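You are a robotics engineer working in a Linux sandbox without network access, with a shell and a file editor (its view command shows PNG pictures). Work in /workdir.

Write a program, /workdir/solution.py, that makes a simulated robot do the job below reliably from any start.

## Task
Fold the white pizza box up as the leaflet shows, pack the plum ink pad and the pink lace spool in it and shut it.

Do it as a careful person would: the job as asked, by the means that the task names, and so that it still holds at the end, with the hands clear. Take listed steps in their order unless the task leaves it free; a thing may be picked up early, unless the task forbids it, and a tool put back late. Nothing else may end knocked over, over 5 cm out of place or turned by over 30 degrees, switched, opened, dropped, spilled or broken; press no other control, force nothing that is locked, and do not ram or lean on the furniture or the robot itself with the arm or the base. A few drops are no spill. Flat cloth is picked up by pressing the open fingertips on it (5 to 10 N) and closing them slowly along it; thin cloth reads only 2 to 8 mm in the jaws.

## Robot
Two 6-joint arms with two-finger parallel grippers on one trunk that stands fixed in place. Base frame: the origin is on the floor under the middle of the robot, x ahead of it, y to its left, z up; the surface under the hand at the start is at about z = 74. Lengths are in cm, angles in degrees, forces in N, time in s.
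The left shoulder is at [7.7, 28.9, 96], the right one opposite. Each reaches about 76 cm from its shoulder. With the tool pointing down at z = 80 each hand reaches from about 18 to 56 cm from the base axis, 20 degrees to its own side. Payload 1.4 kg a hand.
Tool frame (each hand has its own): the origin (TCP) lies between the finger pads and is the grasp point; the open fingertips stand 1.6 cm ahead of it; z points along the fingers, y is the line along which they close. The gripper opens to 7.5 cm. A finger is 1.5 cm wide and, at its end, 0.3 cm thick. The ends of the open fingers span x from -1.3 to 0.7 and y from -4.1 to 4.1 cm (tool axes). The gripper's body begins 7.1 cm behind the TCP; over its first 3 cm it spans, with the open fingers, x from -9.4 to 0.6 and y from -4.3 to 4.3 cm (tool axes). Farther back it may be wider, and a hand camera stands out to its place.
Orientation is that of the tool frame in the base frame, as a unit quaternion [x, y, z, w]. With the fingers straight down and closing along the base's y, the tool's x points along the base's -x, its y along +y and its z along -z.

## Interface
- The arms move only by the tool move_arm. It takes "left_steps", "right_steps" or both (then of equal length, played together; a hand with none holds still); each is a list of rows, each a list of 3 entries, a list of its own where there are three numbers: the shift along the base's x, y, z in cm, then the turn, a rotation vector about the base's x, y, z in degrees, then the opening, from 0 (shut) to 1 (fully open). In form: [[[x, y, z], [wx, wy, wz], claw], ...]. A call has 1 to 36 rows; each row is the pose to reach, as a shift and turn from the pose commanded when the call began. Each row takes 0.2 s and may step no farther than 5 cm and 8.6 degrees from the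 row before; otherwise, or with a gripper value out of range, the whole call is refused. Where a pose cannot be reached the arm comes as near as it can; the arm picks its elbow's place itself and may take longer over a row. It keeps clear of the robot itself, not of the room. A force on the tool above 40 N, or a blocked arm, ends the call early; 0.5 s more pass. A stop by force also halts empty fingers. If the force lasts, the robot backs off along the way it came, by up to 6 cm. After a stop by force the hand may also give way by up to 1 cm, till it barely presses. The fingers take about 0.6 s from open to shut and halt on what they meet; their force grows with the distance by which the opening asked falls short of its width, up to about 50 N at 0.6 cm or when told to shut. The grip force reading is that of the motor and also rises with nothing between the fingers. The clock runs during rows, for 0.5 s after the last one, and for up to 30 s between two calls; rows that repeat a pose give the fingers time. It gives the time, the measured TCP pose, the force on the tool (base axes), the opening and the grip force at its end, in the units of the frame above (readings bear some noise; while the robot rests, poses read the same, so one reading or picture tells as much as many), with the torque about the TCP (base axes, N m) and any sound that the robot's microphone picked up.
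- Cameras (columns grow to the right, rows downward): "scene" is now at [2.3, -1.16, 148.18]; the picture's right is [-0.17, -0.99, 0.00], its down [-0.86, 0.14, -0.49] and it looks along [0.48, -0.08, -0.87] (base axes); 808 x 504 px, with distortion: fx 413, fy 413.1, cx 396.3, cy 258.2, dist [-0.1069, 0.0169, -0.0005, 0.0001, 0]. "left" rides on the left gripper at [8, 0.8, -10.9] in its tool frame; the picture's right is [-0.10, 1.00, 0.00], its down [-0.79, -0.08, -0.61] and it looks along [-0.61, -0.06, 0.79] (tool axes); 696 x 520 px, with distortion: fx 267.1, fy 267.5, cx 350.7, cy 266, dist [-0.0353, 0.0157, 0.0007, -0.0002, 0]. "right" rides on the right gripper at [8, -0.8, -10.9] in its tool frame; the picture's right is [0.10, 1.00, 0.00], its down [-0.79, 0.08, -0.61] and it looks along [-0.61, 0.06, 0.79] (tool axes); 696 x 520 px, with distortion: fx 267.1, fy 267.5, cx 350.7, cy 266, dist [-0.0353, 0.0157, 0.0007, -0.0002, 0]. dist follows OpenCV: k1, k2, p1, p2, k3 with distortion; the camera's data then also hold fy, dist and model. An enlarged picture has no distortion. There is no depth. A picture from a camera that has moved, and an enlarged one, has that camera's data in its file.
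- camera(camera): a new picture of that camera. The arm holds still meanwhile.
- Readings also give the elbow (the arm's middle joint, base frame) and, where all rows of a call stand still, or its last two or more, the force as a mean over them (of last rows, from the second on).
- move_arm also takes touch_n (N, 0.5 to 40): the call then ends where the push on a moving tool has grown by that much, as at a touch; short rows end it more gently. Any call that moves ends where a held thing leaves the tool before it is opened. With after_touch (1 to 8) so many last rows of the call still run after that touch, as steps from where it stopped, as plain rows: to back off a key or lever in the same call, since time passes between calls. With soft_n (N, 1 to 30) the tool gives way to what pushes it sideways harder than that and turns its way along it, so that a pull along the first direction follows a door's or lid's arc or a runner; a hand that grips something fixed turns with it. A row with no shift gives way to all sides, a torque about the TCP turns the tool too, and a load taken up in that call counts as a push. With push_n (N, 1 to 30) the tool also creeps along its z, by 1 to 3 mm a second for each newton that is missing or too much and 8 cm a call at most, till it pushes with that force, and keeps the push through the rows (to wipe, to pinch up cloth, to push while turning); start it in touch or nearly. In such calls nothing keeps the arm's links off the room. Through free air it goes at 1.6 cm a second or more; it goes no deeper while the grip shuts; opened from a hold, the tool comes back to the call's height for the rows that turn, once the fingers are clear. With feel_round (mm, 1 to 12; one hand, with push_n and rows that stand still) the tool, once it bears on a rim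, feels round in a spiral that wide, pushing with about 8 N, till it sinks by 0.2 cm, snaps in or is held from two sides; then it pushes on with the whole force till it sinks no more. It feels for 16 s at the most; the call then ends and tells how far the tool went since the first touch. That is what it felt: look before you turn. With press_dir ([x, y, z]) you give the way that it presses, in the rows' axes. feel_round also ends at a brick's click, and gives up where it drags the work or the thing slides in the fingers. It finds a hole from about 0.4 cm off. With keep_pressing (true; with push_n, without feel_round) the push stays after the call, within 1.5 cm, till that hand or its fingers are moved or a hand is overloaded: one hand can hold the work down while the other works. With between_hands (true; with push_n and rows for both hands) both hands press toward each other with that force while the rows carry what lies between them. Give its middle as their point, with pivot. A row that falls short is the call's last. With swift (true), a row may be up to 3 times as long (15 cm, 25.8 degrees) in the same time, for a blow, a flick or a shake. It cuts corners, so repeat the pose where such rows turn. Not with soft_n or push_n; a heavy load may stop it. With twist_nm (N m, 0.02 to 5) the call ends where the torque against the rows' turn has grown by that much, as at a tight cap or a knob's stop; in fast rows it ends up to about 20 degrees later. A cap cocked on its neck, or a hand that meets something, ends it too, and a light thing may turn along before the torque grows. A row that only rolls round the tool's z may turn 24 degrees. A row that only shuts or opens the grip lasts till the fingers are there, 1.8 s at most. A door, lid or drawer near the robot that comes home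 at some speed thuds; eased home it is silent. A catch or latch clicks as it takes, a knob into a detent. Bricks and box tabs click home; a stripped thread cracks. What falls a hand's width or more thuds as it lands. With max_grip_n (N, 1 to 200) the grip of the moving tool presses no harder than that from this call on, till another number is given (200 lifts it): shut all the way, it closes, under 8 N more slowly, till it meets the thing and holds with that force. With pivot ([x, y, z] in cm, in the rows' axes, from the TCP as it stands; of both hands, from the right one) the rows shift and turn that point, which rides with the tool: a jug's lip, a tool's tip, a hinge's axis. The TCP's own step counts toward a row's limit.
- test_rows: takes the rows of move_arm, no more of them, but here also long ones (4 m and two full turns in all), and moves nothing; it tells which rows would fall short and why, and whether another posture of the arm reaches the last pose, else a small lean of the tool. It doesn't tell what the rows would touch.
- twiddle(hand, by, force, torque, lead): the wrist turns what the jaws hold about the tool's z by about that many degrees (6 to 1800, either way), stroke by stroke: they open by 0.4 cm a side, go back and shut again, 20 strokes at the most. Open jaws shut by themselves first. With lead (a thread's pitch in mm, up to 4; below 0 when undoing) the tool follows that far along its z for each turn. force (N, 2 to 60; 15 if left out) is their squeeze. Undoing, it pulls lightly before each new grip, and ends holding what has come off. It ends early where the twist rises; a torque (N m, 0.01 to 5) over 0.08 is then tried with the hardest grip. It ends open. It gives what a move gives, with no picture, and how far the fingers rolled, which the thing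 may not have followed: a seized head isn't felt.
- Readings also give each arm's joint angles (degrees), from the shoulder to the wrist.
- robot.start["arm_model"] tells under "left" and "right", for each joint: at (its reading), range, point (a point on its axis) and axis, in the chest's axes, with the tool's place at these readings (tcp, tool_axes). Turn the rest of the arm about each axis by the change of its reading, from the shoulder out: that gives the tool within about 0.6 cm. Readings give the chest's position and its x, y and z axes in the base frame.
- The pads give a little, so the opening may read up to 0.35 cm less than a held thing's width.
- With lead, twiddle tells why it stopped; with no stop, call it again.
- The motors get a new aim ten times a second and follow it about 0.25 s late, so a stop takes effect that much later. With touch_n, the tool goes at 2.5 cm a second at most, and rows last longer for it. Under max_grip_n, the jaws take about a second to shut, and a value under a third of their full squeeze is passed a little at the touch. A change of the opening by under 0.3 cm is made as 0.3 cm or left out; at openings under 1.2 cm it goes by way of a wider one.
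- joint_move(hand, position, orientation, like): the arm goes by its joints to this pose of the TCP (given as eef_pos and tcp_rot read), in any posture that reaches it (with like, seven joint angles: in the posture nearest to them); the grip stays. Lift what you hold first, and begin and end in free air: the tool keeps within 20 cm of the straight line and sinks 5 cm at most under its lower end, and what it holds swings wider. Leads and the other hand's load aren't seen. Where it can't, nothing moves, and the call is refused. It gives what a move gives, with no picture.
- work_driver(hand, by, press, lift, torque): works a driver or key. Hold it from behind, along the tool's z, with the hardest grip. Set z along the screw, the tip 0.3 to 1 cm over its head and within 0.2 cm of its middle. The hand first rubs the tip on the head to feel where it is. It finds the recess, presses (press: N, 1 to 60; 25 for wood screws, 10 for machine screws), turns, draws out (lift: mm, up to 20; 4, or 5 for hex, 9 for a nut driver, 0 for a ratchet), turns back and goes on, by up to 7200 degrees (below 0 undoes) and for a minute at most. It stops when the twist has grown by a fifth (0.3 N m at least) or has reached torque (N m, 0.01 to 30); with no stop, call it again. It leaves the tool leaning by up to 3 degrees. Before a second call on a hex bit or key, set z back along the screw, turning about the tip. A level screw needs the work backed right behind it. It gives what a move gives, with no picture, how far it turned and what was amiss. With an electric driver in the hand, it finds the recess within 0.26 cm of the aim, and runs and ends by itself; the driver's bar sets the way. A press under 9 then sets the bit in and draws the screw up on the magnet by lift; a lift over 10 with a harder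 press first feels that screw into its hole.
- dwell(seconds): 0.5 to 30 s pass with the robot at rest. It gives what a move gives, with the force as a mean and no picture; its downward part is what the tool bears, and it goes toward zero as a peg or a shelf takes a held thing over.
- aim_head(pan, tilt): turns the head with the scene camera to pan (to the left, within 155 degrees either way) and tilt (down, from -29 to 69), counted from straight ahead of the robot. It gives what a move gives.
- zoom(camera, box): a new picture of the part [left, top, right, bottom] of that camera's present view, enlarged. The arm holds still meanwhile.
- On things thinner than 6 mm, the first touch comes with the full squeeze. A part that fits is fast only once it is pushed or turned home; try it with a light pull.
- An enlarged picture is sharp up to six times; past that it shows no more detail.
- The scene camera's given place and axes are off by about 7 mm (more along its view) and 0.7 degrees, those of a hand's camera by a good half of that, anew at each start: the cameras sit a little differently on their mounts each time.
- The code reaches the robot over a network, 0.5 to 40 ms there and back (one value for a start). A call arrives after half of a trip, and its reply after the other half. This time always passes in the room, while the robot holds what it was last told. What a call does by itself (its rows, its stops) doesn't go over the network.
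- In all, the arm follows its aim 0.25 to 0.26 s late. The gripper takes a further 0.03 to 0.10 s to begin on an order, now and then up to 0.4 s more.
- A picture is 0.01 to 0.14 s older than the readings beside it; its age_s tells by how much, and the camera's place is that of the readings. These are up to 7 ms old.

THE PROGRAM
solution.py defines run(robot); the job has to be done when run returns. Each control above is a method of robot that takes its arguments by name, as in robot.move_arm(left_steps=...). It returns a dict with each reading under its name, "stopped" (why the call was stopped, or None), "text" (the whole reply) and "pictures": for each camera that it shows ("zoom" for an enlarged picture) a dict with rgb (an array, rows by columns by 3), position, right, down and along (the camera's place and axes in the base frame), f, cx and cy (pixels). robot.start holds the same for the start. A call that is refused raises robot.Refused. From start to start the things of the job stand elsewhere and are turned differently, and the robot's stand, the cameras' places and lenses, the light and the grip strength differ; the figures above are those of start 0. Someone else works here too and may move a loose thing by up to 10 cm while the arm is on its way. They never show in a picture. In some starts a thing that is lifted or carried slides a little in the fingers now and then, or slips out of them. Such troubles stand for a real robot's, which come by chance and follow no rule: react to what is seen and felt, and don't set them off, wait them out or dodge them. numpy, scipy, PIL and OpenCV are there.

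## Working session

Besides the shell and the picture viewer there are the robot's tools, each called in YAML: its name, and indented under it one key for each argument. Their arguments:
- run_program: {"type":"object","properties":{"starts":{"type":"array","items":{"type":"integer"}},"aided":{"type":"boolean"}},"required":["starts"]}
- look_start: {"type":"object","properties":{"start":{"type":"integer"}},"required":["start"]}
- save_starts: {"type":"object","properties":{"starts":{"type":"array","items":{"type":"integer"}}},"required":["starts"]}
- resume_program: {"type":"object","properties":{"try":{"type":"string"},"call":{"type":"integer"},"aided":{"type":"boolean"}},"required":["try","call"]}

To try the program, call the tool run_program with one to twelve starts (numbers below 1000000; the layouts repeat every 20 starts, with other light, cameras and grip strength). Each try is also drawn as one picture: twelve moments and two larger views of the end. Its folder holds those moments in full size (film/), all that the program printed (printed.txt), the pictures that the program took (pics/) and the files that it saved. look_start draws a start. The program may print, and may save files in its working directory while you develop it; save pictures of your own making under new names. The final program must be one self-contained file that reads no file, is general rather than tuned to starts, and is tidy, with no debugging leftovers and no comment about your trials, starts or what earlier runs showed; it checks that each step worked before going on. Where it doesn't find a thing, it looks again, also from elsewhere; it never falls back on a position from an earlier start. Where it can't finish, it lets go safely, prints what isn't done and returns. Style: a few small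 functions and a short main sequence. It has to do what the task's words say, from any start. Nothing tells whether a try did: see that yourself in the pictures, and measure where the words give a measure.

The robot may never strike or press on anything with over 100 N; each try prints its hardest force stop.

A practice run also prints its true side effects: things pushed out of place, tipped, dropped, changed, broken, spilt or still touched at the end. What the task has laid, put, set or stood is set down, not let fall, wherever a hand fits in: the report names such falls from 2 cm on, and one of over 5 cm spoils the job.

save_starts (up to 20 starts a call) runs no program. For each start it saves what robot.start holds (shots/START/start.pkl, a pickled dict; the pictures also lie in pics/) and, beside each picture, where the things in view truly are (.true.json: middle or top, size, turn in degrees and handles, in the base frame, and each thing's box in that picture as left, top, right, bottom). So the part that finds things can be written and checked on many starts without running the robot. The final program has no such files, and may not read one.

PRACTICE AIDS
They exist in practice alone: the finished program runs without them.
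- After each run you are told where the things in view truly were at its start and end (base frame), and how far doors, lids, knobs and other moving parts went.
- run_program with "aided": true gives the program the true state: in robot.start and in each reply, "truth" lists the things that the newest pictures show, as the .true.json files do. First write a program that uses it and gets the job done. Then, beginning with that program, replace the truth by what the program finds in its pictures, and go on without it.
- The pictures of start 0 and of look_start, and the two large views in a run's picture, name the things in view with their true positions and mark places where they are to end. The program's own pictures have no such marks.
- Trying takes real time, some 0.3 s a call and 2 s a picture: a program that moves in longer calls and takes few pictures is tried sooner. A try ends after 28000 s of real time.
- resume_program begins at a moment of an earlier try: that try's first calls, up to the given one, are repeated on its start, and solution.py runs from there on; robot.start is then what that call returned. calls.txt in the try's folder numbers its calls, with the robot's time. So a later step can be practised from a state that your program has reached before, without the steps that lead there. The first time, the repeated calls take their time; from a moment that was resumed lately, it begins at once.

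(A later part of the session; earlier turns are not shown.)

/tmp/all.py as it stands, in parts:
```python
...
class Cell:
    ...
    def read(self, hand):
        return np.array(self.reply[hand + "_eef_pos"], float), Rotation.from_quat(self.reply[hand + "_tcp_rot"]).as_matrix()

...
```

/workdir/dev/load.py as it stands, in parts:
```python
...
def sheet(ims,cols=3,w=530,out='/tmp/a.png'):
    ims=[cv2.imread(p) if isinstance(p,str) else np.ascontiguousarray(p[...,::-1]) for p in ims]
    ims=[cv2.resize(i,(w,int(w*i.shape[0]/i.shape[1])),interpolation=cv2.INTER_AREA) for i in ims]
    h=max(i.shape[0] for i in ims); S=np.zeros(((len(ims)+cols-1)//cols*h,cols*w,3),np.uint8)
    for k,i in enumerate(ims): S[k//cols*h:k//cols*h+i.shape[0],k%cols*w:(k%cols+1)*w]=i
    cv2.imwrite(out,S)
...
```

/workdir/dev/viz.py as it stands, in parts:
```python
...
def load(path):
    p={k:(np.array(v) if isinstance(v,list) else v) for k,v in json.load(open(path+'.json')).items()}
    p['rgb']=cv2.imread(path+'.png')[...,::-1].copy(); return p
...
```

```bash
cd /workdir && cat dev/load.py; cat dev/debug.py; cat dev/b.py; ls runs/128_start4005/pics | tail -44 | grep png; cat src/b_seeing.py
```

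```text
"""exec this to get the final program's names (offline work)"""
import sys,pickle,json,glob,time
_src=''.join(open(f).read() for f in sorted(glob.glob('/workdir/src/*.py')))
open('/tmp/all.py','w').write(_src)
exec(compile(_src,'/tmp/all.py','exec'))
np.set_printoptions(precision=2,suppress=True,linewidth=200)
class Dummy:
    start=pickle.load(open('/workdir/shots/17/start.pkl','rb'))
def states():
    """(step, angles before) through the job"""
    c=Cell(Dummy()); c.distances=np.full(GRID.shape[:2],50.0); out=[]
    for st in [*sum(tray_stages(),[]),*LID_STEPS,SHUT]:
        if 'bend the near' in st.what: continue
        out.append((st,dict(c.angles)))
        c.clicks=2*('front' in c.angles and c.angles['front']>85); r=Rehearsal(c,partial(st.act,attempt=0)); c.angles=r.angles
        if 'crease the far' in st.what: c.angles['near']=32
        if 'lift the front' in st.what: c.angles['front']=3
    return out
import zlib
def pic(path):
    p=json.load(open(path[:-4]+'.json')); p['rgb']=cv2.imread(path)[...,::-1].copy(); return p
def cell_of(run,tag='ready'):
    d=pickle.loads(zlib.decompress(pickle.load(open(glob.glob(f'/workdir/runs/{run}')[0]+'/marks.pkl','rb'))[tag])); cell=Cell(Dummy())
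    for h,(x,droop) in d.pop("x").items(): cell.model[h].x=x
    cell.eye=Camera.__new__(Camera); cell.eye.__dict__.update(d.pop("eye"),image=np.zeros((504,808,3),np.float32))
    cell.items={n:(PAD if n==PAD.name else SPOOL,p) for n,p in d.pop("items").items()}; d.pop('calls'); cell.__dict__.update(d); cell.pinch=None; return cell
def log_of(run): return pickle.load(open(glob.glob(f'/workdir/runs/{run}')[0]+'/log.pkl','rb'))
def sheet(ims,cols=3,w=530,out='/tmp/a.png'):
    ims=[cv2.imread(p) if isinstance(p,str) else np.ascontiguousarray(p[...,::-1]) for p in ims]
    ims=[cv2.resize(i,(w,int(w*i.shape[0]/i.shape[1])),interpolation=cv2.INTER_AREA) for i in ims]
    h=max(i.shape[0] for i in ims); S=np.zeros(((len(ims)+cols-1)//cols*h,cols*w,3),np.uint8)
    for k,i in enumerate(ims): S[k//cols*h:k//cols*h+i.shape[0],k%cols*w:(k%cols+1)*w]=i
    cv2.imwrite(out,S)
import functools
@functools.lru_cache
def white_of(run):
    d=glob.glob(f'/workdir/runs/{run}')[0]; w=Camera(pic(sorted(glob.glob(d+'/pics/*zoom.png'))[0])).whiteness(); w=w[(w>.7)&(w<1.15)]
    c=np.percentile(w,90)
    for _ in range(2): c=np.median(w[w>0.93*c])
    return c
def look_data(run,n):
    """camera, evidence, cell args of the look that ended at call n"""
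    log,looks=log_of(run); d=glob.glob(f'/workdir/runs/{run}')[0]
    k,p,R,args,out=[l for l in looks if l[0]==n][-1]
    i=[j for j,l in enumerate(looks) if l[0]==n][-1]
    zs=sorted(glob.glob(d+'/pics/*zoom.png'),key=lambda s:int(s.split('/')[-1].split('_')[0])); allz=[x[0] for x in log if x[1]=='zoom']
    cam=Camera(pic(zs[len(zs)-len(allz)+allz.index(n)])).at(p,R)
    r=[x[4] for x in log if x[0]==n][0]
    arms=[links(h,joints(h,np.array(r[h+'_eef_pos']),Rotation.from_quat(r[h+'_tcp_rot']).as_matrix())) for h in HANDS]
    return cam,card_evidence(cam,hidden_by_robot(cam,arms),white_of(run)),args,out,r
def overlay(cam,ev,place,angles):
    im=np.clip(cam.image,0,255).astype(np.uint8); m=drawn(cam,box_at(*place),angles,np.zeros(ev.shape,np.uint8))&3
    e=np.dstack([(127+120*ev).astype(np.uint8)]*3); cv2.drawContours(e,cv2.findContours(m,cv2.RETR_LIST,cv2.CHAIN_APPROX_NONE)[0],-1,(255,0,0),1)
    return im,e
def true_box(r):
    t=r.get('truth') or []; t=t['things'] if isinstance(t,dict) else t
    b=[x for x in t if x['name']=='white pizza box'][0]
    return np.array([*b['centre'][:2],(b['yaw']+360)%360-180])
def backdrop_of(cam,obst):
    rows, columns = np.array([(20, 90), (20, 170), (80, 90), (80, 170)]).T
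    lift = cv2.getPerspectiveTransform(np.float32([columns, rows]).T.copy(), np.float32(cam.pixels(GRID[rows, columns])))
    return cv2.warpPerspective(cv2.morphologyEx(obst,cv2.MORPH_CLOSE,np.ones((1,31))), lift, cam.image.shape[1::-1])


# ================================================================ DEV LAYER
import pickle, base64, zlib, time, signal
np.set_printoptions(precision=2, suppress=True, linewidth=200)
NAMES = {"left side": "far", "right side": "near", "left front ear": "far front ear", "right front ear": "near front ear", "left back ear": "far back ear", "right back ear": "near back ear", "front wall": "front", "wall top": "top", "inner wall": "inner", "back wall": "back", "lid": "lid", "lid flap": "flap", "left lid wing": "far wing", "right lid wing": "near wing"}
SHORT = lambda n: n if " " not in n else "".join(w[0] for w in n.split())
class DBG: calls = 0; log = []; marks = {}; told = {}; verbose = 0; lines = []; looks = []
def say(*a, level=0):
    s = re.sub(r"\[ +", "[", re.sub(" +", " ", " ".join(map(str, a))))
    DBG.lines.append(s)
    if level <= DBG.verbose: print(s)
def truth(cell):
    t = cell.reply.get("truth") or []
    return {x["name"].replace("white pizza box ", ""): x for x in (t["things"] if isinstance(t, dict) else t)}
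def true_place(cell):
    b = truth(cell).get("white pizza box")
    return None if not b or "centre" not in b else np.array([*b["centre"][:2], (b["yaw"] + 360) % 360 - 180, b["tilt"]])
def true_angles(cell):
    T = truth(cell); return {v: T[k]["now"] for k, v in NAMES.items() if k in T and "now" in T[k]}
_call = Cell.call
def call(self, control, **k):
    r = _call(self, control, **k); DBG.calls += 1
    A = true_angles(self); ch = {n: a for n, a in A.items() if abs(a - DBG.told.get(n, 0)) >= 1.5}; DBG.told.update(ch)
    import traceback
    where = "<".join(f.name for f in traceback.extract_stack()[::-1] if f.name not in ("call", "play", "move", "go", "<module>", "<lambda>", "run", "achieve", "try_step", "look_", "do_job", "experiment", "persist", "prepare", "touch_", "bear_") and "solution" in f.filename)[:26]
    DBG.log.append((DBG.calls, control, where, dict(self.aim), {a: b for a, b in r.items() if a not in ("pictures", "arm_model")}))
    heard = [l for l in r["text"].split("\n") if "heard" in l]
    if control == "move_arm":
        s = f"#{DBG.calls} {where}"
        for h in HANDS:
            if h + "_steps" in k and self.read(h)[0][2] < 90: s += f" {h[0].upper()}{self.box[1].T @ (self.model[h].tool(joints(h, *self.read(h)))[0] - self.box[0])}|{np.linalg.norm(r[h + '_wrist_force']):.0f} w{self.width(h):.1f}"
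        say(s, true_place(self), *(f"{SHORT(n)}={a:.0f}" for n, a in ch.items()), *heard, level=2)
    if r["stopped"] or "out of reach" in r["text"]: say(f"#{DBG.calls} {where} STOP", (r["stopped"] or "")[:110], [l[:150] for l in r["text"].split("\n") if "out of reach" in l], level=1 if "left the tool" in (r["stopped"] or "") else 0)
    return r
Cell.call = call
_fit = fit_box
_play = Cell.play
def play(self, rows, options):
    left = _play(self, rows, options)
    if DBG.lines and re.match(r"#\d+ (raise_side|lift_edge|hold_down)", DBG.lines[-1]):
        h = next(iter(rows[0])); DBG.lines[-1] += re.sub(" +", " ", f" F{np.round(self.box[1].T @ self.feel(h, TIP)[1], 1)}")
    return left
Cell.play = play
def fit_box(*a):
    out = _fit(*a); DBG.fit = out[2]; DBG.looks.append((DBG.calls, a[0].p, a[0].R, a[3:], out)); return out
_look = Cell.look
def look_(self, *free, **expected):
    try: return _look(self, *free, **expected)
    finally:
        A, tp = true_angles(self), true_place(self)
        say(f"#{DBG.calls} look", np.round(place_of(self.box), 1), "" if tp is None else np.round(place_of(self.box) - tp[:3], 1), f"fit {DBG.fit:.2f}", *(f"{SHORT(n)}={self.angles[n]:.0f}" + (f"/{A[n]:.0f}" if n in A else "") for n in (*free, *expected)), level=1)
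Cell.look = look_
_touch = Cell.touch
def touch_(self, hand, way):
    z = self.model[hand].x[2]; _touch(self, hand, way); say(f"touch {hand} {self.model[hand].x[2] - z:.2f}", level=1)
Cell.touch = touch_
def mark(cell, tag):
    d = {k: v for k, v in cell.__dict__.items() if k not in ("robot", "reply", "model", "eye", "items")}
    d.update(x={h: (m.x, 0) for h, m in cell.model.items()}, eye={**cell.eye.__dict__, "image": None}, items={n: p for n, (_, p) in cell.items.items()}, calls=DBG.calls, pinch=bool(cell.pinch), hold=None, in_hand=None)
    DBG.marks[tag] = zlib.compress(pickle.dumps(d)); say("MARK", tag, DBG.calls, level=1)
def restore(cell, blob):
    d = pickle.loads(zlib.decompress(blob))
    for h, (x, droop) in d.pop("x").items(): cell.model[h].x = x
    cell.eye = Camera.__new__(Camera); cell.eye.__dict__.update(d.pop("eye"), image=np.zeros((504, 808, 3), np.float32))
    cell.items = {n: (PAD if n == PAD.name else SPOOL, p) for n, p in d.pop("items").items()}
    DBG.calls = d.pop("calls"); cell.__dict__.update(d)
    cell.pinch = on_wall(cell) if d.get("pinch") or d.get("pinching") else None
    return cell
def flush():
    pickle.dump(DBG.marks, open("marks.pkl", "wb")); pickle.dump((DBG.log, DBG.looks), open("log.pkl", "wb")); open("trace.txt", "w").write("\n".join(DBG.lines))
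_Stopped_init = Stopped.__init__
def _stopped(self, *a): _Stopped_init(self, *a); say("Stopped:", str(a[0])[:60])
Stopped.__init__ = _stopped
_try_step = try_step
class Enough(Exception): pass
DBG.until = None
def try_step(cell, step, *a):
    n = DBG.calls
    why = _try_step(cell, step, *a)
    A = true_angles(cell)
    say(f"== {step.what} #{n}-{DBG.calls} at", np.round(place_of(cell.box)), *(f"{SHORT(k)}={cell.angles[k]:.0f}" + (f"/{A[k]:.0f}" if k in A else "") for k in dict.fromkeys("+".join(step.limits).split("+"))), "" if is_done(cell, step) else "NOT DONE")
    mark(cell, step.what if is_done(cell, step) else f"failed {DBG.calls}")
    if DBG.until and DBG.until in step.what and is_done(cell, step): raise Enough()
    return why
_persist = persist
def persist(cell, what, attempt):
    n = DBG.calls; _persist(cell, what, attempt); say(f"== {what} #{n}-{DBG.calls}", level=0 if "pack" in what or DBG.calls - n > 40 else 1); mark(cell, what)
    if DBG.until and DBG.until in what: raise Enough()
def run(robot):
    import resource; resource.setrlimit(resource.RLIMIT_CPU, (1500, 1500))
    DBG.calls = 0; DBG.log = []; DBG.marks = {}; DBG.told = {}; DBG.lines = []; DBG.looks = []
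    cell = Cell(robot); t = time.time()
    if STATE: restore(cell, base64.b64decode(STATE))
    try: experiment(cell)
    except (Unfinished, Stopped, Enough) as why: say("ENDED:", why)
    finally: say(f"calls {DBG.calls} real {time.time() - t:.0f}s"); flush()
#!/usr/bin/env python3
"""b.py exp.py [rundir tag]: src + dev layer + experiment -> solution.py"""
import sys,glob,pickle,base64,zlib
src=''.join(open(f).read() for f in sorted(glob.glob('/workdir/src/*.py')))+open('/workdir/dev/debug.py').read()
state=None
if len(sys.argv)>2:
    blob=pickle.load(open(glob.glob(f'/workdir/runs/{sys.argv[2]}')[0]+'/marks.pkl','rb'))[sys.argv[3]]
    state=base64.b64encode(blob); print('resume call',pickle.loads(zlib.decompress(blob))['calls'],len(state))
src+=f'STATE={state!r}\n'+open('/workdir/dev/'+sys.argv[1]).read()
compile(src,'solution.py','exec'); open('/workdir/solution.py','w').write(src)
440_zoom.png
447_zoom.png
450_zoom.png
453_zoom.png
454_zoom.png
457_left.png
466_zoom.png
467_zoom.png
468_zoom.png
470_left.png
478_zoom.png
479_zoom.png
480_zoom.png
483_left.png
491_zoom.png
492_zoom.png
493_zoom.png
495_left.png
503_zoom.png
504_zoom.png
505_zoom.png
507_left.png


# ---------------------------------------------------------------- seeing

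class Camera:
    """A picture, with the place and the lens that it was taken through."""

    def __init__(self, picture):
        self.image = cv2.GaussianBlur(picture["rgb"].astype(np.float32), (0, 0), 0.8) + 1
        self.p = np.array(picture["position"], float)
        left, _, right = np.linalg.svd(np.column_stack([picture[axis] for axis in ("right", "down", "along")]))
        self.R = left @ right
        self.f = np.array([picture["f"], picture.get("fy", picture["f"])], float)
        self.c = np.array([picture["cx"], picture["cy"]], float)
        self.dist = np.array(picture.get("dist", np.zeros(5)), float)

    def at(self, p, R):
        other = copy.copy(self)
        other.p, other.R = p, R
        return other

    def nudged(self, x, centre):
        R = turn(x[3:])
        return self.at(centre + R @ (self.p - centre) + x[:3], R @ self.R)

    def pixels(self, points):
        d = (np.asarray(points) - self.p) @ self.R
        xy = d[..., :2] / np.maximum(d[..., 2:], 0.1)
        r2 = np.minimum((xy**2).sum(-1, keepdims=True), 4.0)
        k1, k2, p1, p2 = self.dist[:4]
        skew = 2 * xy[..., :1] * xy[..., 1:] * [p1, p2] + (r2 + 2 * xy**2) * [p2, p1]
        return self.c + self.f * (xy * (1 + k1 * r2 + k2 * r2**2) + skew)

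    def on_level(self, pixels, z):
        K = np.array([[self.f[0], 0, self.c[0]], [0, self.f[1], self.c[1]], [0, 0, 1]])
        xy = cv2.undistortPoints(np.array(pixels, float).reshape(-1, 1, 2), K, self.dist).reshape(-1, 2)
        rays = np.column_stack([xy, np.ones(len(xy))]) @ self.R.T
        return self.p + rays * ((z - self.p[2]) / rays[:, 2:])

    def whiteness(self):
        return 2 * self.image[..., 2] / (self.image[..., 0] + self.image[..., 1])

    def dark(self, share):
        brightness = self.image.max(2)
        return (brightness < share * np.percentile(brightness[::4, ::4], 90)).astype(np.uint8)

    def from_above(self, image):
        """The image laid on the table, in the cells of GRID."""
        return cv2.remap(image, self.pixels(GRID).astype(np.float32), None, cv2.INTER_LINEAR)


CELL = 0.5
GRID = np.dstack([*np.meshgrid(np.arange(10, 90, CELL), np.arange(-65, 65, CELL), indexing="ij"), np.full((160, 260), TABLE)])


def sample(image, pixels):
    return map_coordinates(image, [pixels[..., 1], pixels[..., 0]], order=1, cval=np.nan)


def fill(canvas, polygons, value):
    for polygon in np.clip(polygons, -2000, 4000):
        cv2.fillPoly(canvas, [np.round(16 * polygon).astype(np.int32)], value, shift=4)
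    return canvas


def climb(score, x, directions, steps):
    """Pattern search for the greatest score."""
    best = score(x)
    for step in steps:
        for _ in range(10):
            before = best
            for direction in directions:
                for trial in (x + step * direction, x - step * direction):
                    value = score(trial)
                    if value > best:
                        x, best = trial, value
                        break
            if best == before:
                break
    return x, best


def cut_edges(length, clear):
    """The blank's cut edges in short pieces: panel number, both ends and outward normal of each."""
    outlines = [np.array(panel[3], np.float32) for panel in PANELS.values()]
    pieces = []
    for number, outline in enumerate(outlines):
        for a, b in zip(outline, np.roll(outline, -1, 0)):
            normal = unit([(b - a)[1], (a - b)[0]])
            stops = np.linspace(a, b, int(np.linalg.norm(b - a) / length) + 1)
            for start, end in zip(stops, stops[1:]):
                beyond = [tuple(map(float, (start + end) / 2 + d * normal)) for d in clear]
                if all(cv2.pointPolygonTest(other, point, False) < 0 for other in outlines for point in beyond):
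                    pieces.append((number, [[*start, 0], [*end, 0]], [*normal, 0]))
    return [np.array(column) for column in zip(*pieces)]


CUT_PANEL, CUT_ENDS, CUT_NORMAL = cut_edges(0.9, (0.1, 0.35))
_, RIM_ENDS, RIM_NORMAL = cut_edges(0.5, (0.15, 0.5, 0.9))
FACES = np.array([[(u, v, 0) for u, v in (panel[3] + panel[3][-1:] * 12)[:12]] for panel in PANELS.values()])
SLOTS = np.array([[(s * u, v, CARD) for u, v in ((3, 7), (6.5, 7), (6.5, 7.5), (3, 7.5))] for s in SIDE])


def skin_of(box, angles):
    """Points all over the card."""
    R, t = (np.array(column) for column in zip(*folded(angles).values()))
    edges = np.hstack(np.linspace(FACES, np.roll(FACES, 1, axis=1), 14))
    flat = np.hstack(np.linspace(edges, (FACES.min(1) + FACES.max(1))[:, None] / 2, 3, endpoint=False))
    return np.unique((flat @ R.transpose(0, 2, 1) + t[:, None]).reshape(-1, 3).round(1), axis=0) @ box[1].T + box[0]


def drawn(cam, box, angles, canvas):
    """Marks on the canvas where the camera would see level faces of the card (1), steep ones (2) and cut edges (4)."""
    cam = cam.at(box[1].T @ (cam.p - box[0]), box[1].T @ cam.R)
    R, t = (np.array(column) for column in zip(*folded(angles).values()))
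    half = CARD / 2 * R[:, None, :, 2]
    faces = FACES @ R.transpose(0, 2, 1) + t[:, None]
    steep = R[:, 2, 2] * np.sign(((cam.p - t) * R[:, :, 2]).sum(1)) < 0.4
    both_faces = cam.pixels(np.stack([faces + half, faces - half], axis=1))
    for panel in np.argsort(faces[..., 2].min(1) + faces[..., 2].max(1)):
        fill(canvas, both_faces[panel], 1 + int(steep[panel]))
    ends = CUT_ENDS @ R[CUT_PANEL].transpose(0, 2, 1) + t[CUT_PANEL, None]
    middle, eye = (ends.mean(1) - t[:, None]) @ R, (cam.p - t[:, None]) @ R
    share = middle[..., 2:] / (middle[..., 2:] - eye[..., 2:] + 1e-9)
    hit = (middle + share * (eye - middle))[..., :2]
    covered = (hit > FACES.min(1)[:, None, :2]) & (hit < FACES.max(1)[:, None, :2]) & (share > 0.003) & (share < 1)
    facing_eye = ((eye[CUT_PANEL, 0] - CUT_ENDS[:, 0]) * CUT_NORMAL).sum(1) > 0
    strips = np.hstack([ends + half[CUT_PANEL], (ends - half[CUT_PANEL])[:, ::-1]])
    shown = cam.pixels(np.vstack([strips[facing_eye & ~covered.all(2).any(0)], SLOTS]))
    return cv2.fillPoly(canvas, list(np.round(16 * np.clip(shown, -2000, 4000)).astype(np.int32)), 4, shift=4)


def hidden_by_robot(cam, arms):
    mask = cv2.dilate(cv2.morphologyEx(cam.dark(0.4), cv2.MORPH_OPEN, np.ones((7, 7))), np.ones((7, 7)))
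    for arm in arms:
        for point in np.vstack([np.linspace(a, b, 12) for a, b in zip(arm.points[1:4], arm.points[2:5])]):
            depth = (point - cam.p) @ cam.R[:, 2]
            if depth > 10:
                cv2.circle(mask, tuple(map(int, cam.pixels(point))), int(7.5 * cam.f[0] / depth), 1, -1)
    return mask > 0


def card_evidence(cam, hidden, white):
    """1 where the picture is as white as card, -1 where it shows wood or a cut edge, 0 where unknown."""
    return np.where(hidden, 0, np.clip((cam.whiteness() / white - 0.9) / 0.045, -1, 1)).astype(np.float32)


def edge_evidence(cam):
    """Near 1 on thin brown lines, such as the card's cut edges."""
    lines = cv2.morphologyEx(cam.image[..., 0] / (cam.image[..., 2] + 8), cv2.MORPH_TOPHAT, np.ones((9, 9)))
    return cv2.GaussianBlur(np.clip((lines - 0.05) / 0.2, 0, 1), (0, 0), 1.2)


def flat_template(yaw, size=150):
    faces = (FACES @ turn(yaw * UP).T)[..., 1::-1]
    return fill(np.zeros((size, size), np.uint8), faces / CELL + size // 2, 1)


def find_blank(cam, hidden):
    """How well the flat blank's shape is found (up to 1), how white it is there, and its place."""
    found = []
    for white in (0.88, 0.94, 1.0, 1.06):
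        padded = cv2.copyMakeBorder(cam.from_above(card_evidence(cam, hidden, white)), 75, 75, 75, 75, cv2.BORDER_CONSTANT, value=0)
        for yaw in range(-60, 61, 3):
            inside = flat_template(yaw)
            around = cv2.dilate(inside, np.ones((9, 9))) - inside
            template = (inside / inside.sum() - around / around.sum()).astype(np.float32) / 2
            _, best, _, (column, row) = cv2.minMaxLoc(cv2.matchTemplate(padded, template, cv2.TM_CCORR)[:-1, :-1])
            found.append((best, white, (*GRID[row, column, :2], yaw)))
    return max(found)


def search_box(cam, faces, backdrop, place, angles):
    """Where round this place the box's drawing covers the most card."""
    def cover(x):
        return faces[drawn(cam, box_at(*x), angles, backdrop.copy()) == 1].sum()

    shifts = np.arange(-12, 13, 3)
    return max((place + (x, y, yaw) for x in shifts for y in shifts for yaw in range(-30, 31, 15)), key=cover)


def fit_box(cam, faces, backdrop, place, angles, free):
    """Shifts the box and bends its free creases till its drawing agrees best with the picture."""
    def drawing(x, canvas):
        return drawn(cam, box_at(*x[:3]), {**angles, **dict(zip(free, x[3:]))}, canvas)

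    def score(x, edge_weight):
        marks = drawing(x, backdrop.copy())
        agreement = [cv2.mean(image, marks & mark)[0] * cv2.countNonZero(marks & mark) for mark, image in gains.items()]
        return np.dot(agreement, (1, 1, edge_weight)) - trust @ np.minimum(abs(x - guess)[3:], 40)

    def refined(x, edge_weights):
        for edge_weight in edge_weights:
            merit = partial(score, edge_weight=edge_weight)
            for bend in bends:
                trials = x + np.outer(np.arange(-150, 151, 3), bend)
                x = max([x, *(trial for trial in trials if (lowest < trial[3:]).all() and (trial[3:] < highest).all())], key=merit)
            x, best = climb(merit, x, shifts + [10 * bend for bend in bends], (0.3, 0.12, 0.05))
        return x, best

    guess = np.r_[place, [angles[name] for name in free]]
    trust = np.array([15 if name == "far" else 3 for name in free])    # the far side looks much the same at 15 and at 50 degrees
    gains = {1: faces, 2: np.maximum(faces, -0.15), 4: edge_evidence(cam) * (faces != 0)}   # steep faces take on the table's colour
    axes, lowest = np.eye(len(guess)), np.array([-75 if "ear" in name else -8 for name in free])
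    highest = np.array([100 if name in ("back", "lid") else 125 for name in free])
    shifts = [axes[0], axes[1], 4 * axes[2], 4 * axes[2] - 0.45 * axes[0]]
    bends = list(axes[3:]) + [axes[3 + i] - axes[3 + j] for i, a in enumerate(free) for j, b in enumerate(free) if PANELS[b][0] == a]
    shifted, _ = climb(partial(score, edge_weight=0), guess, shifts, (2, 0.7, 0.25))
    nearby = np.arange(-6, 7) * 0.45
    nudged = max((guess + x * axes[0] + y * axes[1] for x in nearby for y in nearby), key=partial(score, edge_weight=9))
    x, _ = max(refined(shifted, (0, 4, 9)), refined(nudged, (4, 9)), key=lambda result: result[1])
    covered = faces[drawing(x, np.zeros_like(backdrop)) == 1]
    return x[:3], dict(zip(free, x[3:])), covered.sum() / (abs(covered).sum() + 1)


def fit_flat(cam, centre, box, reaches, cm, deg):
    """Moves the camera about centre till the flat blank's rim lies on the picture's edges.

    Returns the camera, how firmly the picture holds it, and the number of rim points that fit.
    """
    points, normals = (RIM_ENDS.mean(1) + CARD * UP) @ box[1].T + box[0], RIM_NORMAL @ box[1].T
    dark = cv2.dilate(cam.dark(0.3), np.ones((5, 5))).astype(np.float32)
    x, prior = np.zeros(6), np.repeat([1 / cm, 1 / deg], 3) ** 2
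    for reach in reaches:
        now = cam.nudged(x, centre)
        at = now.pixels(points)
        out = (now.pixels(points + 0.05 * np.cross(UP, normals)) - at)[:, ::-1] * [1, -1]
        out *= np.sign(((now.pixels(points + 0.05 * normals) - at) * out).sum(1))[:, None]
        out /= np.linalg.norm(out, axis=1, keepdims=True) + 1e-9
        line = at[:, None] + out[:, None] * np.arange(-reach, reach + 0.1, 0.25)[:, None]
        image, gap = (250 * cam.whiteness(), 2) if reach > 4 else (cam.image[..., 2], 1)
        step = np.nan_to_num(sample(image, line - gap * out[:, None]) - sample(image, line + gap * out[:, None]))
        step[sample(dark, line) > 0] = 0
        ok = (step.max(1) > 10) & ((points - now.p) @ now.R[:, 2] > 0.45 * np.linalg.norm(points - now.p, axis=1))
        found = line[np.arange(len(points)), step.argmax(1)][ok]

        def miss(y):
            return ((cam.nudged(y, centre).pixels(points[ok]) - found) * out[ok]).sum(1)

        scale = max(0.5, reach / 4)
        for _ in range(4):
            r = miss(x)
            J = np.column_stack([(miss(x + 1e-3 * axis) - r) / 1e-3 for axis in np.eye(6)])
            weight = 1 / (1 + (r / scale) ** 2) / (4 * scale) ** 2
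            firmness = J.T @ (J * weight[:, None])
            x = x - np.linalg.solve(firmness + np.diag(prior), J.T @ (weight * r) + prior * x)
    return cam.nudged(x, centre), firmness, int((abs(miss(x)) < 1).sum())


def finger_corners(cam, read, width):
    """The two fingertips' corners in the tool frame and in the hand camera's picture."""
    points, pixels = TIP + np.outer([-1, 1], (width / 2 + 0.12) * Y), []
    for x, y in (cam.pixels(read[0] + points @ read[1].T) - 20).astype(int):
        grey = cv2.resize(cam.image[y:y + 48, x:x + 40].mean(2), None, fx=6, fy=6, interpolation=cv2.INTER_CUBIC)
        _, labels = cv2.connectedComponents((grey < (np.percentile(grey, 3) + np.median(grey[:40])) / 2).astype(np.uint8))
        rows, columns = np.nonzero(labels == np.bincount(labels[-1], minlength=2)[1:].argmax() + 1)
        if not len(rows):
            return None
        pixels.append([x + (columns[rows < rows.min() + 15].mean() + 0.5) / 6 - 0.5, y + rows.min() / 6 - 0.5])
    return points, np.array(pixels)


Item = namedtuple("Item", "name hand rim height width keep_off colour")
PAD = Item("plum ink pad", "left", np.array([(u * 2.4, v * 3.4, 0) for u in (-1, 1) for v in (-1, 1)]), 1.7, 5.0, 37.0,
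           lambda r, g, b: (b > 1.2 * g) & (r > 1.15 * g) & (b > 0.85 * r))
SPOOL = Item("pink lace spool", "right", np.array([(*cs(a), 0) for a in range(0, 360, 20)]) * 2.7, 1.8, 5.4, 28.0,
             lambda r, g, b: (r > 1.3 * g) & (b > 0.9 * g) & (b < 1.22 * g) & (r > 1.12 * b))


def patches(cam, colour):
    """Convex outlines of what may have this colour, be the light warm or cold."""
    for cast in (0.94, 1.0, 1.06):
        mask = (colour(*(cam.image * [cast, 1, 1 / cast]).transpose(2, 0, 1)) & (cam.image.max(2) > 30)).astype(np.uint8)
        mask = cv2.morphologyEx(cv2.morphologyEx(mask, cv2.MORPH_OPEN, np.ones((2, 2))), cv2.MORPH_CLOSE, np.ones((5, 5)))
        hulls = (cv2.convexHull(contour) for contour in cv2.findContours(mask, cv2.RETR_EXTERNAL, cv2.CHAIN_APPROX_SIMPLE)[0])
        yield from (hull.astype(np.float32) for hull in hulls if cv2.contourArea(hull) > 150)


def find_item(cam, item, near=None):
    """The place (x, y, yaw) of an item that lies flat, from the patch of its colour; None if unseen."""
    def outline(x):
        rim = item.rim @ turn(x[2] * UP).T + [x[0], x[1], TABLE]
        return cv2.convexHull(cam.pixels(np.vstack([rim, rim + item.height * UP])).astype(np.float32))

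    def overlap(x):
        mine = outline(x)
        both = cv2.intersectConvexConvex(mine, patch)[0]
        return both / (cv2.contourArea(mine) + cv2.contourArea(patch) - both + 1e-6)

    found = [(0.0, None)]
    for patch in patches(cam, item.colour):
        x, y, _ = cam.on_level(patch.mean(0), TABLE + item.height / 2)[0]
        start = max((np.array([x, y, yaw]) for yaw in range(-90, 90, 15)), key=overlap)
        if overlap(start) > 0.4 and (near is None or math.dist((x, y), near[:2]) < 14):
            found.append(climb(overlap, start, np.diag([1, 1, 15]), (0.5, 0.2, 0.08, 0.03))[::-1])
    fit, place = max(found, key=lambda pair: pair[0])
    return place if fit > 0.79 else None
```

```bash
cd /workdir && cat src/c_cell.py src/d_survey.py
```

```text
# ---------------------------------------------------------------- the robot and what it knows

Way = namedtuple("Way", "p R opening tip force")
Hold = namedtuple("Hold", "hand way")
WORLD = box_at(0, 0, 0)
SWING_SHARES = (0, 0.06, 0.12, 0.2, 0.3, 0.42)
ROOMY_PLACES = np.array([[40.0, 6.0, 0.0], [40.0, 14.0, -16.0]])


class Stopped(Exception):
    """A move did not end as planned; the step has to be begun anew."""


def way_in(frame, point, R, opening=0.0, finger=0, force=(0, 0, 0), part=TIP):
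    """A way point: a finger's tip (0: the middle between both) at this point, pressing with this force."""
    tip, R = part + finger * opening / 2 * Y, frame[1] @ R
    return Way(frame[0] + frame[1] @ point - R @ tip, R, opening, tip, frame[1] @ force)


def in_step(ways):
    """Pairs up the hands' way points; a hand that has run out of them stays at its last."""
    count = max(map(len, ways.values()))
    return [{hand: own[min(i, len(own) - 1)] for hand, own in ways.items()} for i in range(count)]


def parked(hand):
    return way_in(WORLD, (30, 42 * SIGN[hand], 22), attitude(140 * SIGN[hand]), OPEN)


class Cell:
    def __init__(self, robot):
        self.robot, self.reply = robot, robot.start
        self.model = {hand: ArmModel(hand) for hand in HANDS}
        self.aim = {hand: self.read(hand) for hand in HANDS}
        self.opening, self.unsure = dict.fromkeys(HANDS, OPEN), set(HANDS)
        self.box, self.angles = box_at(*ROOMY_PLACES[0]), dict.fromkeys(PANELS, 0.0)
        self.eye, self.obstacles, self.distances, self.table_edge = None, np.zeros(GRID.shape[:2], np.uint8), None, 0.0
        self.white, self.bare, self.items, self.clicks = 1.0, None, {}, 0
        self.hold = self.pinch = self.in_hand = None

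    def call(self, control, **arguments):
        try:
            self.reply = {**self.reply, **getattr(self.robot, control)(**arguments)}
        except self.robot.Refused as why:
            raise Stopped(why) from why
        self.clicks += self.reply["text"].count("click")
        return self.reply

    def wait(self, seconds):
        self.call("dwell", seconds=seconds)

    def read(self, hand):
        return np.array(self.reply[hand + "_eef_pos"], float), Rotation.from_quat(self.reply[hand + "_tcp_rot"]).as_matrix()

    def width(self, hand):
        return self.reply[hand + "_width"]

    def check_grip(self, hand, what, width, tolerance=0.8):
        if abs(self.width(hand) - width) > tolerance:
            raise Stopped(f"the {what} is not in the fingers")

    def feel(self, hand, tip):
        """Where this point of the tool truly is and the force that it exerts, from the joints' give."""
        q = joints(hand, *self.read(hand))
        give = joints(hand, *self.aim[hand]) - q
        p, R = self.model[hand].tool(q - give * SERVO / FLEX)
        weight = np.array([1, 1, 1, 7, 7, 7])
        return p + R @ tip, np.linalg.lstsq(torques(hand, q, tip, np.eye(3)) * weight[:, None], weight * SERVO * np.radians(give), rcond=None)[0]

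    def miss(self, hand, way):
        """How far the fingertip is from this way point."""
        return math.dist(self.feel(hand, way.tip)[0], way.p + way.R @ way.tip)

    def way(self, *arguments, **options):
        return way_in(self.box, *arguments, **options)

    def in_reach(self, hand, way):
        """The way point with the fingers pointed outward till the elbow is well bent, and clear of the joints' ends."""
        model = self.model[hand]
        for _ in range(15):
            q = joints(hand, *model.order(way))
            if q[2] > BENT and q[3] < LIMITS[3, 1] - 4:
                break
            way = way._replace(R=turn(-3 * links(hand, q).axes[1]) @ way.R)
        return Way(*model.tool(np.clip(q, LIMITS[:, 0] + 4, LIMITS[:, 1] - 4)), *way[2:])

    def swing(self, hand, way):
        """Way points that take the hand to this one by an even turn of its joints."""
        model = self.model[hand]
        start, end = joints(hand, *self.aim[hand]), joints(hand, *model.order(way))
        stops = np.linspace(start, end, int(abs(end - start).max() / 7) + 2)[1:-1]
        return [Way(*model.tool(q), way.opening, TIP, np.zeros(3)) for q in stops] + [way]

    def move(self, ways, cm=3.0, deg=7.5, **options):
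        """Takes each hand through its way points, at most cm and deg a row."""
        goals = [{hand: (*self.model[hand].order(way), way.opening) for hand, way in stage.items()} for stage in in_step(ways)]
        for _ in range(12):
            rows = self.rows_through(goals, cm, deg)
            goals = self.play(rows[:36], options) + rows[36:]
            if not goals:
                return
        raise Stopped("the move does not come to an end")

    def rows_through(self, goals, cm, deg):
        rows, last, goal = [], dict(self.aim), {}
        for change in goals:
            goal = {**goal, **change}
            legs = {hand: (p - last[hand][0], turn_of(R @ last[hand][1].T)) for hand, (p, R, _) in goal.items()}
            count = max(1, *(math.ceil(max(np.linalg.norm(shift) / cm, np.linalg.norm(spin) / deg) - 1e-3) for shift, spin in legs.values()))
            rows += [{hand: (last[hand][0] + shift * i / count, turn(spin * i / count) @ last[hand][1], goal[hand][2])
                      for hand, (shift, spin) in legs.items()} for i in range(1, count + 1)]
            last.update(goal)
        return rows

    def play(self, rows, options):
        """One call of move_arm. Returns the rows that are left if it ended because card slid out of the jaws."""
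        steps = {hand + "_steps": [[(row[hand][0] - self.aim[hand][0]).tolist(), turn_of(row[hand][1] @ self.aim[hand][1].T).tolist(),
                                    min(row[hand][2] / OPEN, 1.0)] for row in rows] for hand in rows[0]}
        reply = self.call("move_arm", **steps, **options)
        short = re.search(r"out of reach.*?row (\d+).*", reply["text"])
        for row in rows[:int(short[1]) - 1] if short else rows:
            self.aim.update({hand: goal[:2] for hand, goal in row.items()})
        self.opening.update({hand: goal[2] for hand, goal in rows[-1].items()})
        meant = {hand: (*self.aim[hand], self.opening[hand]) for hand in HANDS}
        if reply["stopped"]:
            self.aim = {hand: self.read(hand) for hand in HANDS}
        if reply["stopped"] or short:
            self.unsure = set(HANDS)
        if reply["stopped"] and "left the tool" in reply["stopped"]:
            row = re.search(r"row (\d+)", reply["stopped"])
            return [{**meant, **rest} for rest in rows[min(int(row[1]) if row else 36, len(rows)) - 1:]]
        if reply["stopped"] or short:
            raise Stopped(reply["stopped"] or short[0])
        return []

    def go(self, hand, ways, **options):
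        self.move({hand: ways}, **options)

    def park(self, *hands):
        """Takes the hands aside. After a stop only a move by the joints makes the commanded pose known again."""
        self.move({hand: self.swing(hand, parked(hand)) for hand in hands}, cm=4.5, deg=8.4)
        for hand in sorted(self.unsure & set(hands)):
            p, R = self.aim[hand]
            with suppress(Stopped):
                self.call("joint_move", hand=hand, position=p.tolist(), orientation=Rotation.from_matrix(R).as_quat().tolist())
                self.unsure.remove(hand)

    def touch(self, hand, way):
        """Lowers the fingertip on to the surface at this way point and corrects the arm's height by it."""
        in_air = np.clip(self.feel(hand, way.tip)[1][2], -4, 0)
        for depth in np.arange(0, 1.7, 0.2):
            self.go(hand, [way._replace(p=way.p - depth * UP)] * 2, cm=0.4)
            tip, force = self.feel(hand, way.tip)
            if force[2] < in_air - 6:
                self.model[hand].x[2] -= tip[2] - (way.p + way.R @ way.tip)[2]
                return
        raise Stopped("nothing under the fingertip")

    def picture(self, around, half=120):
        """An enlarged picture of these points from the head."""
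        pixels = self.eye.pixels(around)
        size = np.array(self.eye.image.shape[1::-1])
        half = min(max(half, *((np.ptp(pixels, axis=0) / 2 + 18) * [1, 1.6])), 300) * np.array([1, 1 / 1.6])
        middle = np.clip((pixels.min(0) + pixels.max(0)) / 2, half, size - half)
        reply = self.call("zoom", camera="scene", box=[int(edge) for edge in (*(middle - half), *(middle + half))])
        return Camera(reply["pictures"]["zoom"]).at(self.eye.p, self.eye.R)

    def hidden(self, cam):
        return hidden_by_robot(cam, [links(hand, joints(hand, *self.read(hand))) for hand in HANDS])

    def evidence(self, cam):
        return card_evidence(cam, self.hidden(cam), self.white)

    def look(self, *free, **expected):
        """Measures the box's place and the named creases anew; returns how far the box has moved."""
        before, place, angles = corners(self.box, {})[:4], place_of(self.box), {**self.angles, **expected}
        for tries in range(4):
            lost = tries == 1 and fit < 0.9
            cam = self.picture(corners(box_at(*place), angles), 220 if lost else 120)
            rows, columns = np.array([(20, 90), (20, 170), (80, 90), (80, 170)]).T
            lift = cv2.getPerspectiveTransform(np.float32([columns, rows]).T.copy(), np.float32(cam.pixels(GRID[rows, columns])))
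            faces, backdrop = self.evidence(cam), cv2.warpPerspective(self.obstacles, lift, cam.image.shape[1::-1])
            if lost:
                place, angles = search_box(cam, faces, backdrop, place_of(self.box), {**self.angles, **expected}), {**self.angles, **expected}
            found, bent, fit = fit_box(cam, faces, backdrop, place, angles, [*free, *expected])
            settled, place, angles = math.dist(found[:2], place[:2]) < 2 and not lost, found, {**angles, **bent}
            if settled and fit > 0.8:
                self.box, self.angles = box_at(*place), angles
                return np.linalg.norm(corners(self.box, {})[:4] - before, axis=1).max()
        raise Stopped("the box does not look as it should")

    def make_sure(self):
        """Ends the step if the box is no longer where the hands are heading."""
        if self.look() > 1.5:
            raise Stopped("the box has been moved")

    def clearance(self, points, berth=0.0):
        """How far each point is from the leaflet, which leans back, and from the items with this berth round them."""
        height = points[:, 2] - TABLE
        cells = (points[:, :2] - 0.45 * height[:, None] * [1, 0] - GRID[0, 0, :2]) / CELL
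        gaps = [0.9 * map_coordinates(self.distances, cells.T, order=1, mode="nearest")]
        for item, place in self.items.values():
            beside = abs((points - [*place[:2], TABLE]) @ turn(place[2] * UP))[:, :2] - item.rim.max(0)[:2]
            gaps.append(np.maximum(beside.max(1) - berth, height - item.height - 3 * berth))
        return np.min(gaps, axis=0)


class Rehearsal(Cell):
    """Takes down the poses of a step without moving, to judge where the box should lie for it."""

    def __init__(self, cell, act, berth=0.0, refusals=""):
        self.__dict__.update(cell.__dict__, angles=dict(cell.angles), stages=[{}], latest={}, swung=[], shapes=[], berth=berth)
        self.caution = {limit: 1.5 * refusals.count(words) for limit, words in (("trunk", "body"), ("arms", "other arm"), ("joints", "joint"))}
        self.look()
        act(self)

    def call(self, control, **arguments):
        return self.reply

    def swing(self, hand, way):
        self.swung.append(way)
        return [way]

    def move(self, ways, **options):
        stages = in_step(ways)
        self.latest = stages[-1]
        for stage in stages:
            known = self.stages[-1]
            change = max(np.linalg.norm(way.p - known[hand].p) / 3 + np.linalg.norm(way.R - known[hand].R) / 0.5
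                         + np.linalg.norm(way.force - known[hand].force) / 8 if hand in known else 9 for hand, way in stage.items())
            if change > (0.3 if stage is stages[-1] else 1):
                self.stages.append({**known, **stage})

    def park(self, *hands):
        self.swung += [way for hand, way in self.stages[-1].items() if hand in hands]
        self.stages.append({hand: way for hand, way in self.stages[-1].items() if hand not in hands})

    def check_grip(self, *expected):
        pass

    def touch(self, hand, way):
        self.go(hand, [way])

    def feel(self, hand, tip):
        way = self.latest[hand]
        return way.p + way.R @ tip, way.force

    def look(self, *free, **expected):
        self.angles.update(expected)
        self.shapes.append(skin_of(WORLD, self.angles) - WORLD[0])
        return 0.0

    def margins(self, place):
        """The room (about in cm) that the step has with the box at this place, by what limits it."""
        box = box_at(*place)
        R = box[1] @ self.box[1].T
        shape = np.vstack(self.shapes) @ box[1].T + box[0]
        found = {"table": [place[0] - 5.5 - self.table_edge + 1], "things": [self.clearance(shape, self.berth).min()],
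                 "joints": [], "trunk": [], "arms": [9]}
        solids = {}
        for stage in self.stages:
            for hand, way in stage.items():
                if id(way) not in solids:
                    there = way._replace(p=box[0] + R @ (way.p - self.box[0]), R=R @ way.R, force=R @ way.force)
                    solids[id(way)] = self.judge(hand, there, any(way is other for other in self.swung), found)
            if len(stage) == 2:
                found["arms"] += [gap_between(*pair) - 0.7 for pair in zip(*(solids[id(way)] for way in stage.values()))]
        return {limit: min(values) - self.caution.get(limit, 0) for limit, values in found.items()}

    def judge(self, hand, way, swung, found):
        """Notes the room that the arm has at a way point and on its swing there. Returns its spheres, as told and as they truly are."""
        told, true, rest = (joints(hand, *pose) for pose in (self.model[hand].order(way), way[:2], parked(hand)[:2]))
        found["table"].append(2 + (way.p[0] - self.table_edge - 1) * np.clip(-way.force[2] / 8, 0, 1))
        found["joints"].append((within_limits(told) / [3, 3, 7, 3, 3, 3]).min() - math.dist(links(hand, true).p, way.p))
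        told, true = (spheres(hand, [q + share * (rest - q) for share in (SWING_SHARES if swung else (0,))], way.opening) for q in (told, true))
        for centres, radii in (told, true):
            beyond = centres[:, ::2] - TRUNK_CORNER
            found["trunk"].append((np.hypot(*np.maximum(beyond, 0).T) + np.minimum(beyond.max(1), 0) - radii).min() - 1.1)
        found["things"].append((self.clearance(true[0], 1) - true[1]).min())
        return told, true

    def best_place(self):
        """Where the box lies now if there is room enough, else the nearest place with more of it."""
        here = place_of(self.box)

        def crowding(place):
            room = np.array(list(self.margins(place).values()))
            detour = np.linalg.norm((place - np.array([here, ROOMY_PLACES[0]])) * [1, 1, 0.3], axis=1).sum()
            return np.log(np.exp(-2 * room).sum() + 0.4) / 2 + 0.008 * detour + (place[2] / 45) ** 4

        if min(self.margins(here).values()) > 0.9:
            return here
        start = min(here, *ROOMY_PLACES, key=crowding)
        simplex = np.vstack([start, start + np.diag([4, -5, 10])])
        best = minimize(crowding, start, method="Nelder-Mead", options=dict(initial_simplex=simplex, maxfev=70, xatol=0.4, fatol=0.01))
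        return best.x if best.fun < crowding(here) - 0.1 else here


# ---------------------------------------------------------------- getting to know the room and the arms

# Poses of the left hand for looking at the blank: x and y from its middle, height, azimuth, lean, tilt.
VIEWS = ((-6, 8, 13, 170, -5, 0), (-6, 12, 10, 150, 0, 15), (-8, 8, 8, 120, 35, -10), (0, 12, 8, 82, 35, 10), (-2, 8, 11, 82, 0, -45),
         (-10, -8, 9, 82, 35, -20), (2, -10, 8, 82, 30, -10), (-2, -12, 10, 105, 35, 30), (0, 14, 11, 150, 20, 50), (2, 16, 11, 180, 5, 50),
         (0, 10, 8, 210, 35, 10), (0, 8, 8, 225, 20, -10), (-2, 0, 11, 225, -5, 45), (-8, -10, 8, 220, 5, 0))


def survey(cell):
    """Finds the blank and takes it as the measure of where the head's camera truly is."""
    cell.park(*HANDS)
    for pan, tilt in ((5, 63), (0, 68), (18, 56), (-18, 56)):
        cell.call("aim_head", pan=pan, tilt=tilt)
        cell.eye = Camera(cell.call("camera", camera="scene")["pictures"]["scene"])
        fit, cell.white, place = find_blank(cell.eye, cell.hidden(cell.eye))
        if fit > 0.55:
            break
    else:
        return False
    cell.box = box_at(*place)
    map_table(cell)
    cell.look()
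    cam, _, _ = fit_flat(cell.picture(corners(cell.box, {})), cell.box[0], cell.box, (8, 4, 2, 2), 0.8, 0.8)
    cell.eye = cell.eye.at(cam.p, cam.R)
    map_table(cell)
    return True


def map_table(cell):
    """Maps the tall white things that stand beyond the blank, and where the table is bare."""
    outline = (FACES @ cell.box[1].T + cell.box[0] - GRID[0, 0])[..., 1::-1] / CELL
    blank = cv2.dilate(fill(np.zeros(GRID.shape[:2], np.uint8), outline, 1), np.ones((5, 5))) > 0
    cell.white = np.percentile(cell.eye.from_above(cell.eye.whiteness())[blank], 65)
    white = cell.eye.from_above(cell.evidence(cell.eye))
    red, green, _ = cell.eye.from_above(cell.eye.image).transpose(2, 0, 1) + 1
    redness, x = red / green, GRID[..., 0]
    beyond = (x > cell.box[0][0] + 8) & ~blank & (white > 0) & (redness < np.median(redness[blank]) + 0.07)
    solid = cv2.morphologyEx(cv2.morphologyEx(beyond.astype(np.uint8), cv2.MORPH_CLOSE, np.ones((3, 3))), cv2.MORPH_OPEN, np.ones((17, 17)))
    _, labels = cv2.connectedComponents(solid)
    tall = solid * np.isin(labels, labels[x > 75])    # what is tall hides the table far behind it
    cell.obstacles = cv2.morphologyEx(tall, cv2.MORPH_CLOSE, np.ones((1, 31)))
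    cell.distances = CELL * (cv2.distanceTransform(1 - cell.obstacles, cv2.DIST_L2, 5) - cv2.distanceTransform(cell.obstacles, cv2.DIST_L2, 5))
    wood = (white < 0) & (redness < np.median(redness[white < 0]) + 0.08)
    cell.bare = CELL * cv2.distanceTransform(cv2.medianBlur((wood | blank).astype(np.uint8), 3), cv2.DIST_L2, 5)
    on_table = np.median(cell.bare[:, abs(GRID[0, :, 1]) < 25], axis=1) > 2
    cell.table_edge = min(corners(cell.box, {})[:, 0].min(), x[on_table, 0].min(initial=99) - 2)


def sight_of_blank(cell, hand, cam, read, reaches):
    """What a picture from the hand tells of its camera's true place; None if the blank's rim is not found."""
    model, q = cell.model[hand], joints(hand, *read)
    centre = model.tool(q)[0]
    seen, firmness, hits = fit_flat(model.camera(cam, read), centre, cell.box, reaches, reaches[0] / 12, reaches[0] / 6)
    spread = np.linalg.inv(firmness + 1e-3 * np.eye(6)) + np.diag(np.repeat([0.08, 0.12], 3) ** 2)
    return (cam, read, q, seen, centre, np.linalg.cholesky(np.linalg.inv(spread)).T) if hits > 40 else None


def calibrate(cell, hand):
    """Learns how far the arm's readings are off by looking at the flat blank from several sides."""
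    model, s = cell.model[hand], SIGN[hand]
    middle = np.array([np.clip(cell.box[0][0], 37, 44), cell.box[0][1] / 2 - 3 + 3 * (s > 0), 0])
    pictures, fingertips, sights = [], [], []
    for x, y, w, azimuth, lean, tilt in VIEWS:
        way = cell.in_reach(hand, way_in(WORLD, middle + (x, s * y, w), attitude(s * azimuth, lean, s * tilt), OPEN))
        with suppress(Stopped):
            cell.go(hand, cell.swing(hand, way) + [way] * 2, cm=4.5, deg=8.4)
        cam, read = Camera(cell.call("camera", camera=hand)["pictures"][hand]), cell.read(hand)
        pictures.append((cam, read))
        tips = finger_corners(cam, read, cell.width(hand))
        fingertips += [(cam, read, *tips)] if tips else []
        sights += filter(None, [sight_of_blank(cell, hand, cam, read, (50, 30, 16, 8, 4, 2)[min(2 * len(sights), 2):])])
        model.learn(fingertips, sights)
    cell.park(hand)
    sights = list(filter(None, (sight_of_blank(cell, hand, cam, read, (8, 4, 2)) for cam, read in pictures)))
    misfit = model.learn(fingertips, sights)
    return cell.look() < 0.3 and len(sights) > len(VIEWS) // 2 and np.median(abs(misfit)) < 1.5
```

```bash
cd /workdir && cat > /tmp/v.py <<'E'
exec(open('/workdir/dev/load.py').read())
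d='/workdir/runs/128_start4005/pics/'
sheet([d+n+'.png' for n in ('453_zoom','454_zoom','457_left','466_zoom','467_zoom','470_left','503_zoom','504_zoom','507_left')])
E
python3 /tmp/v.py
```

```text
(no output)
```

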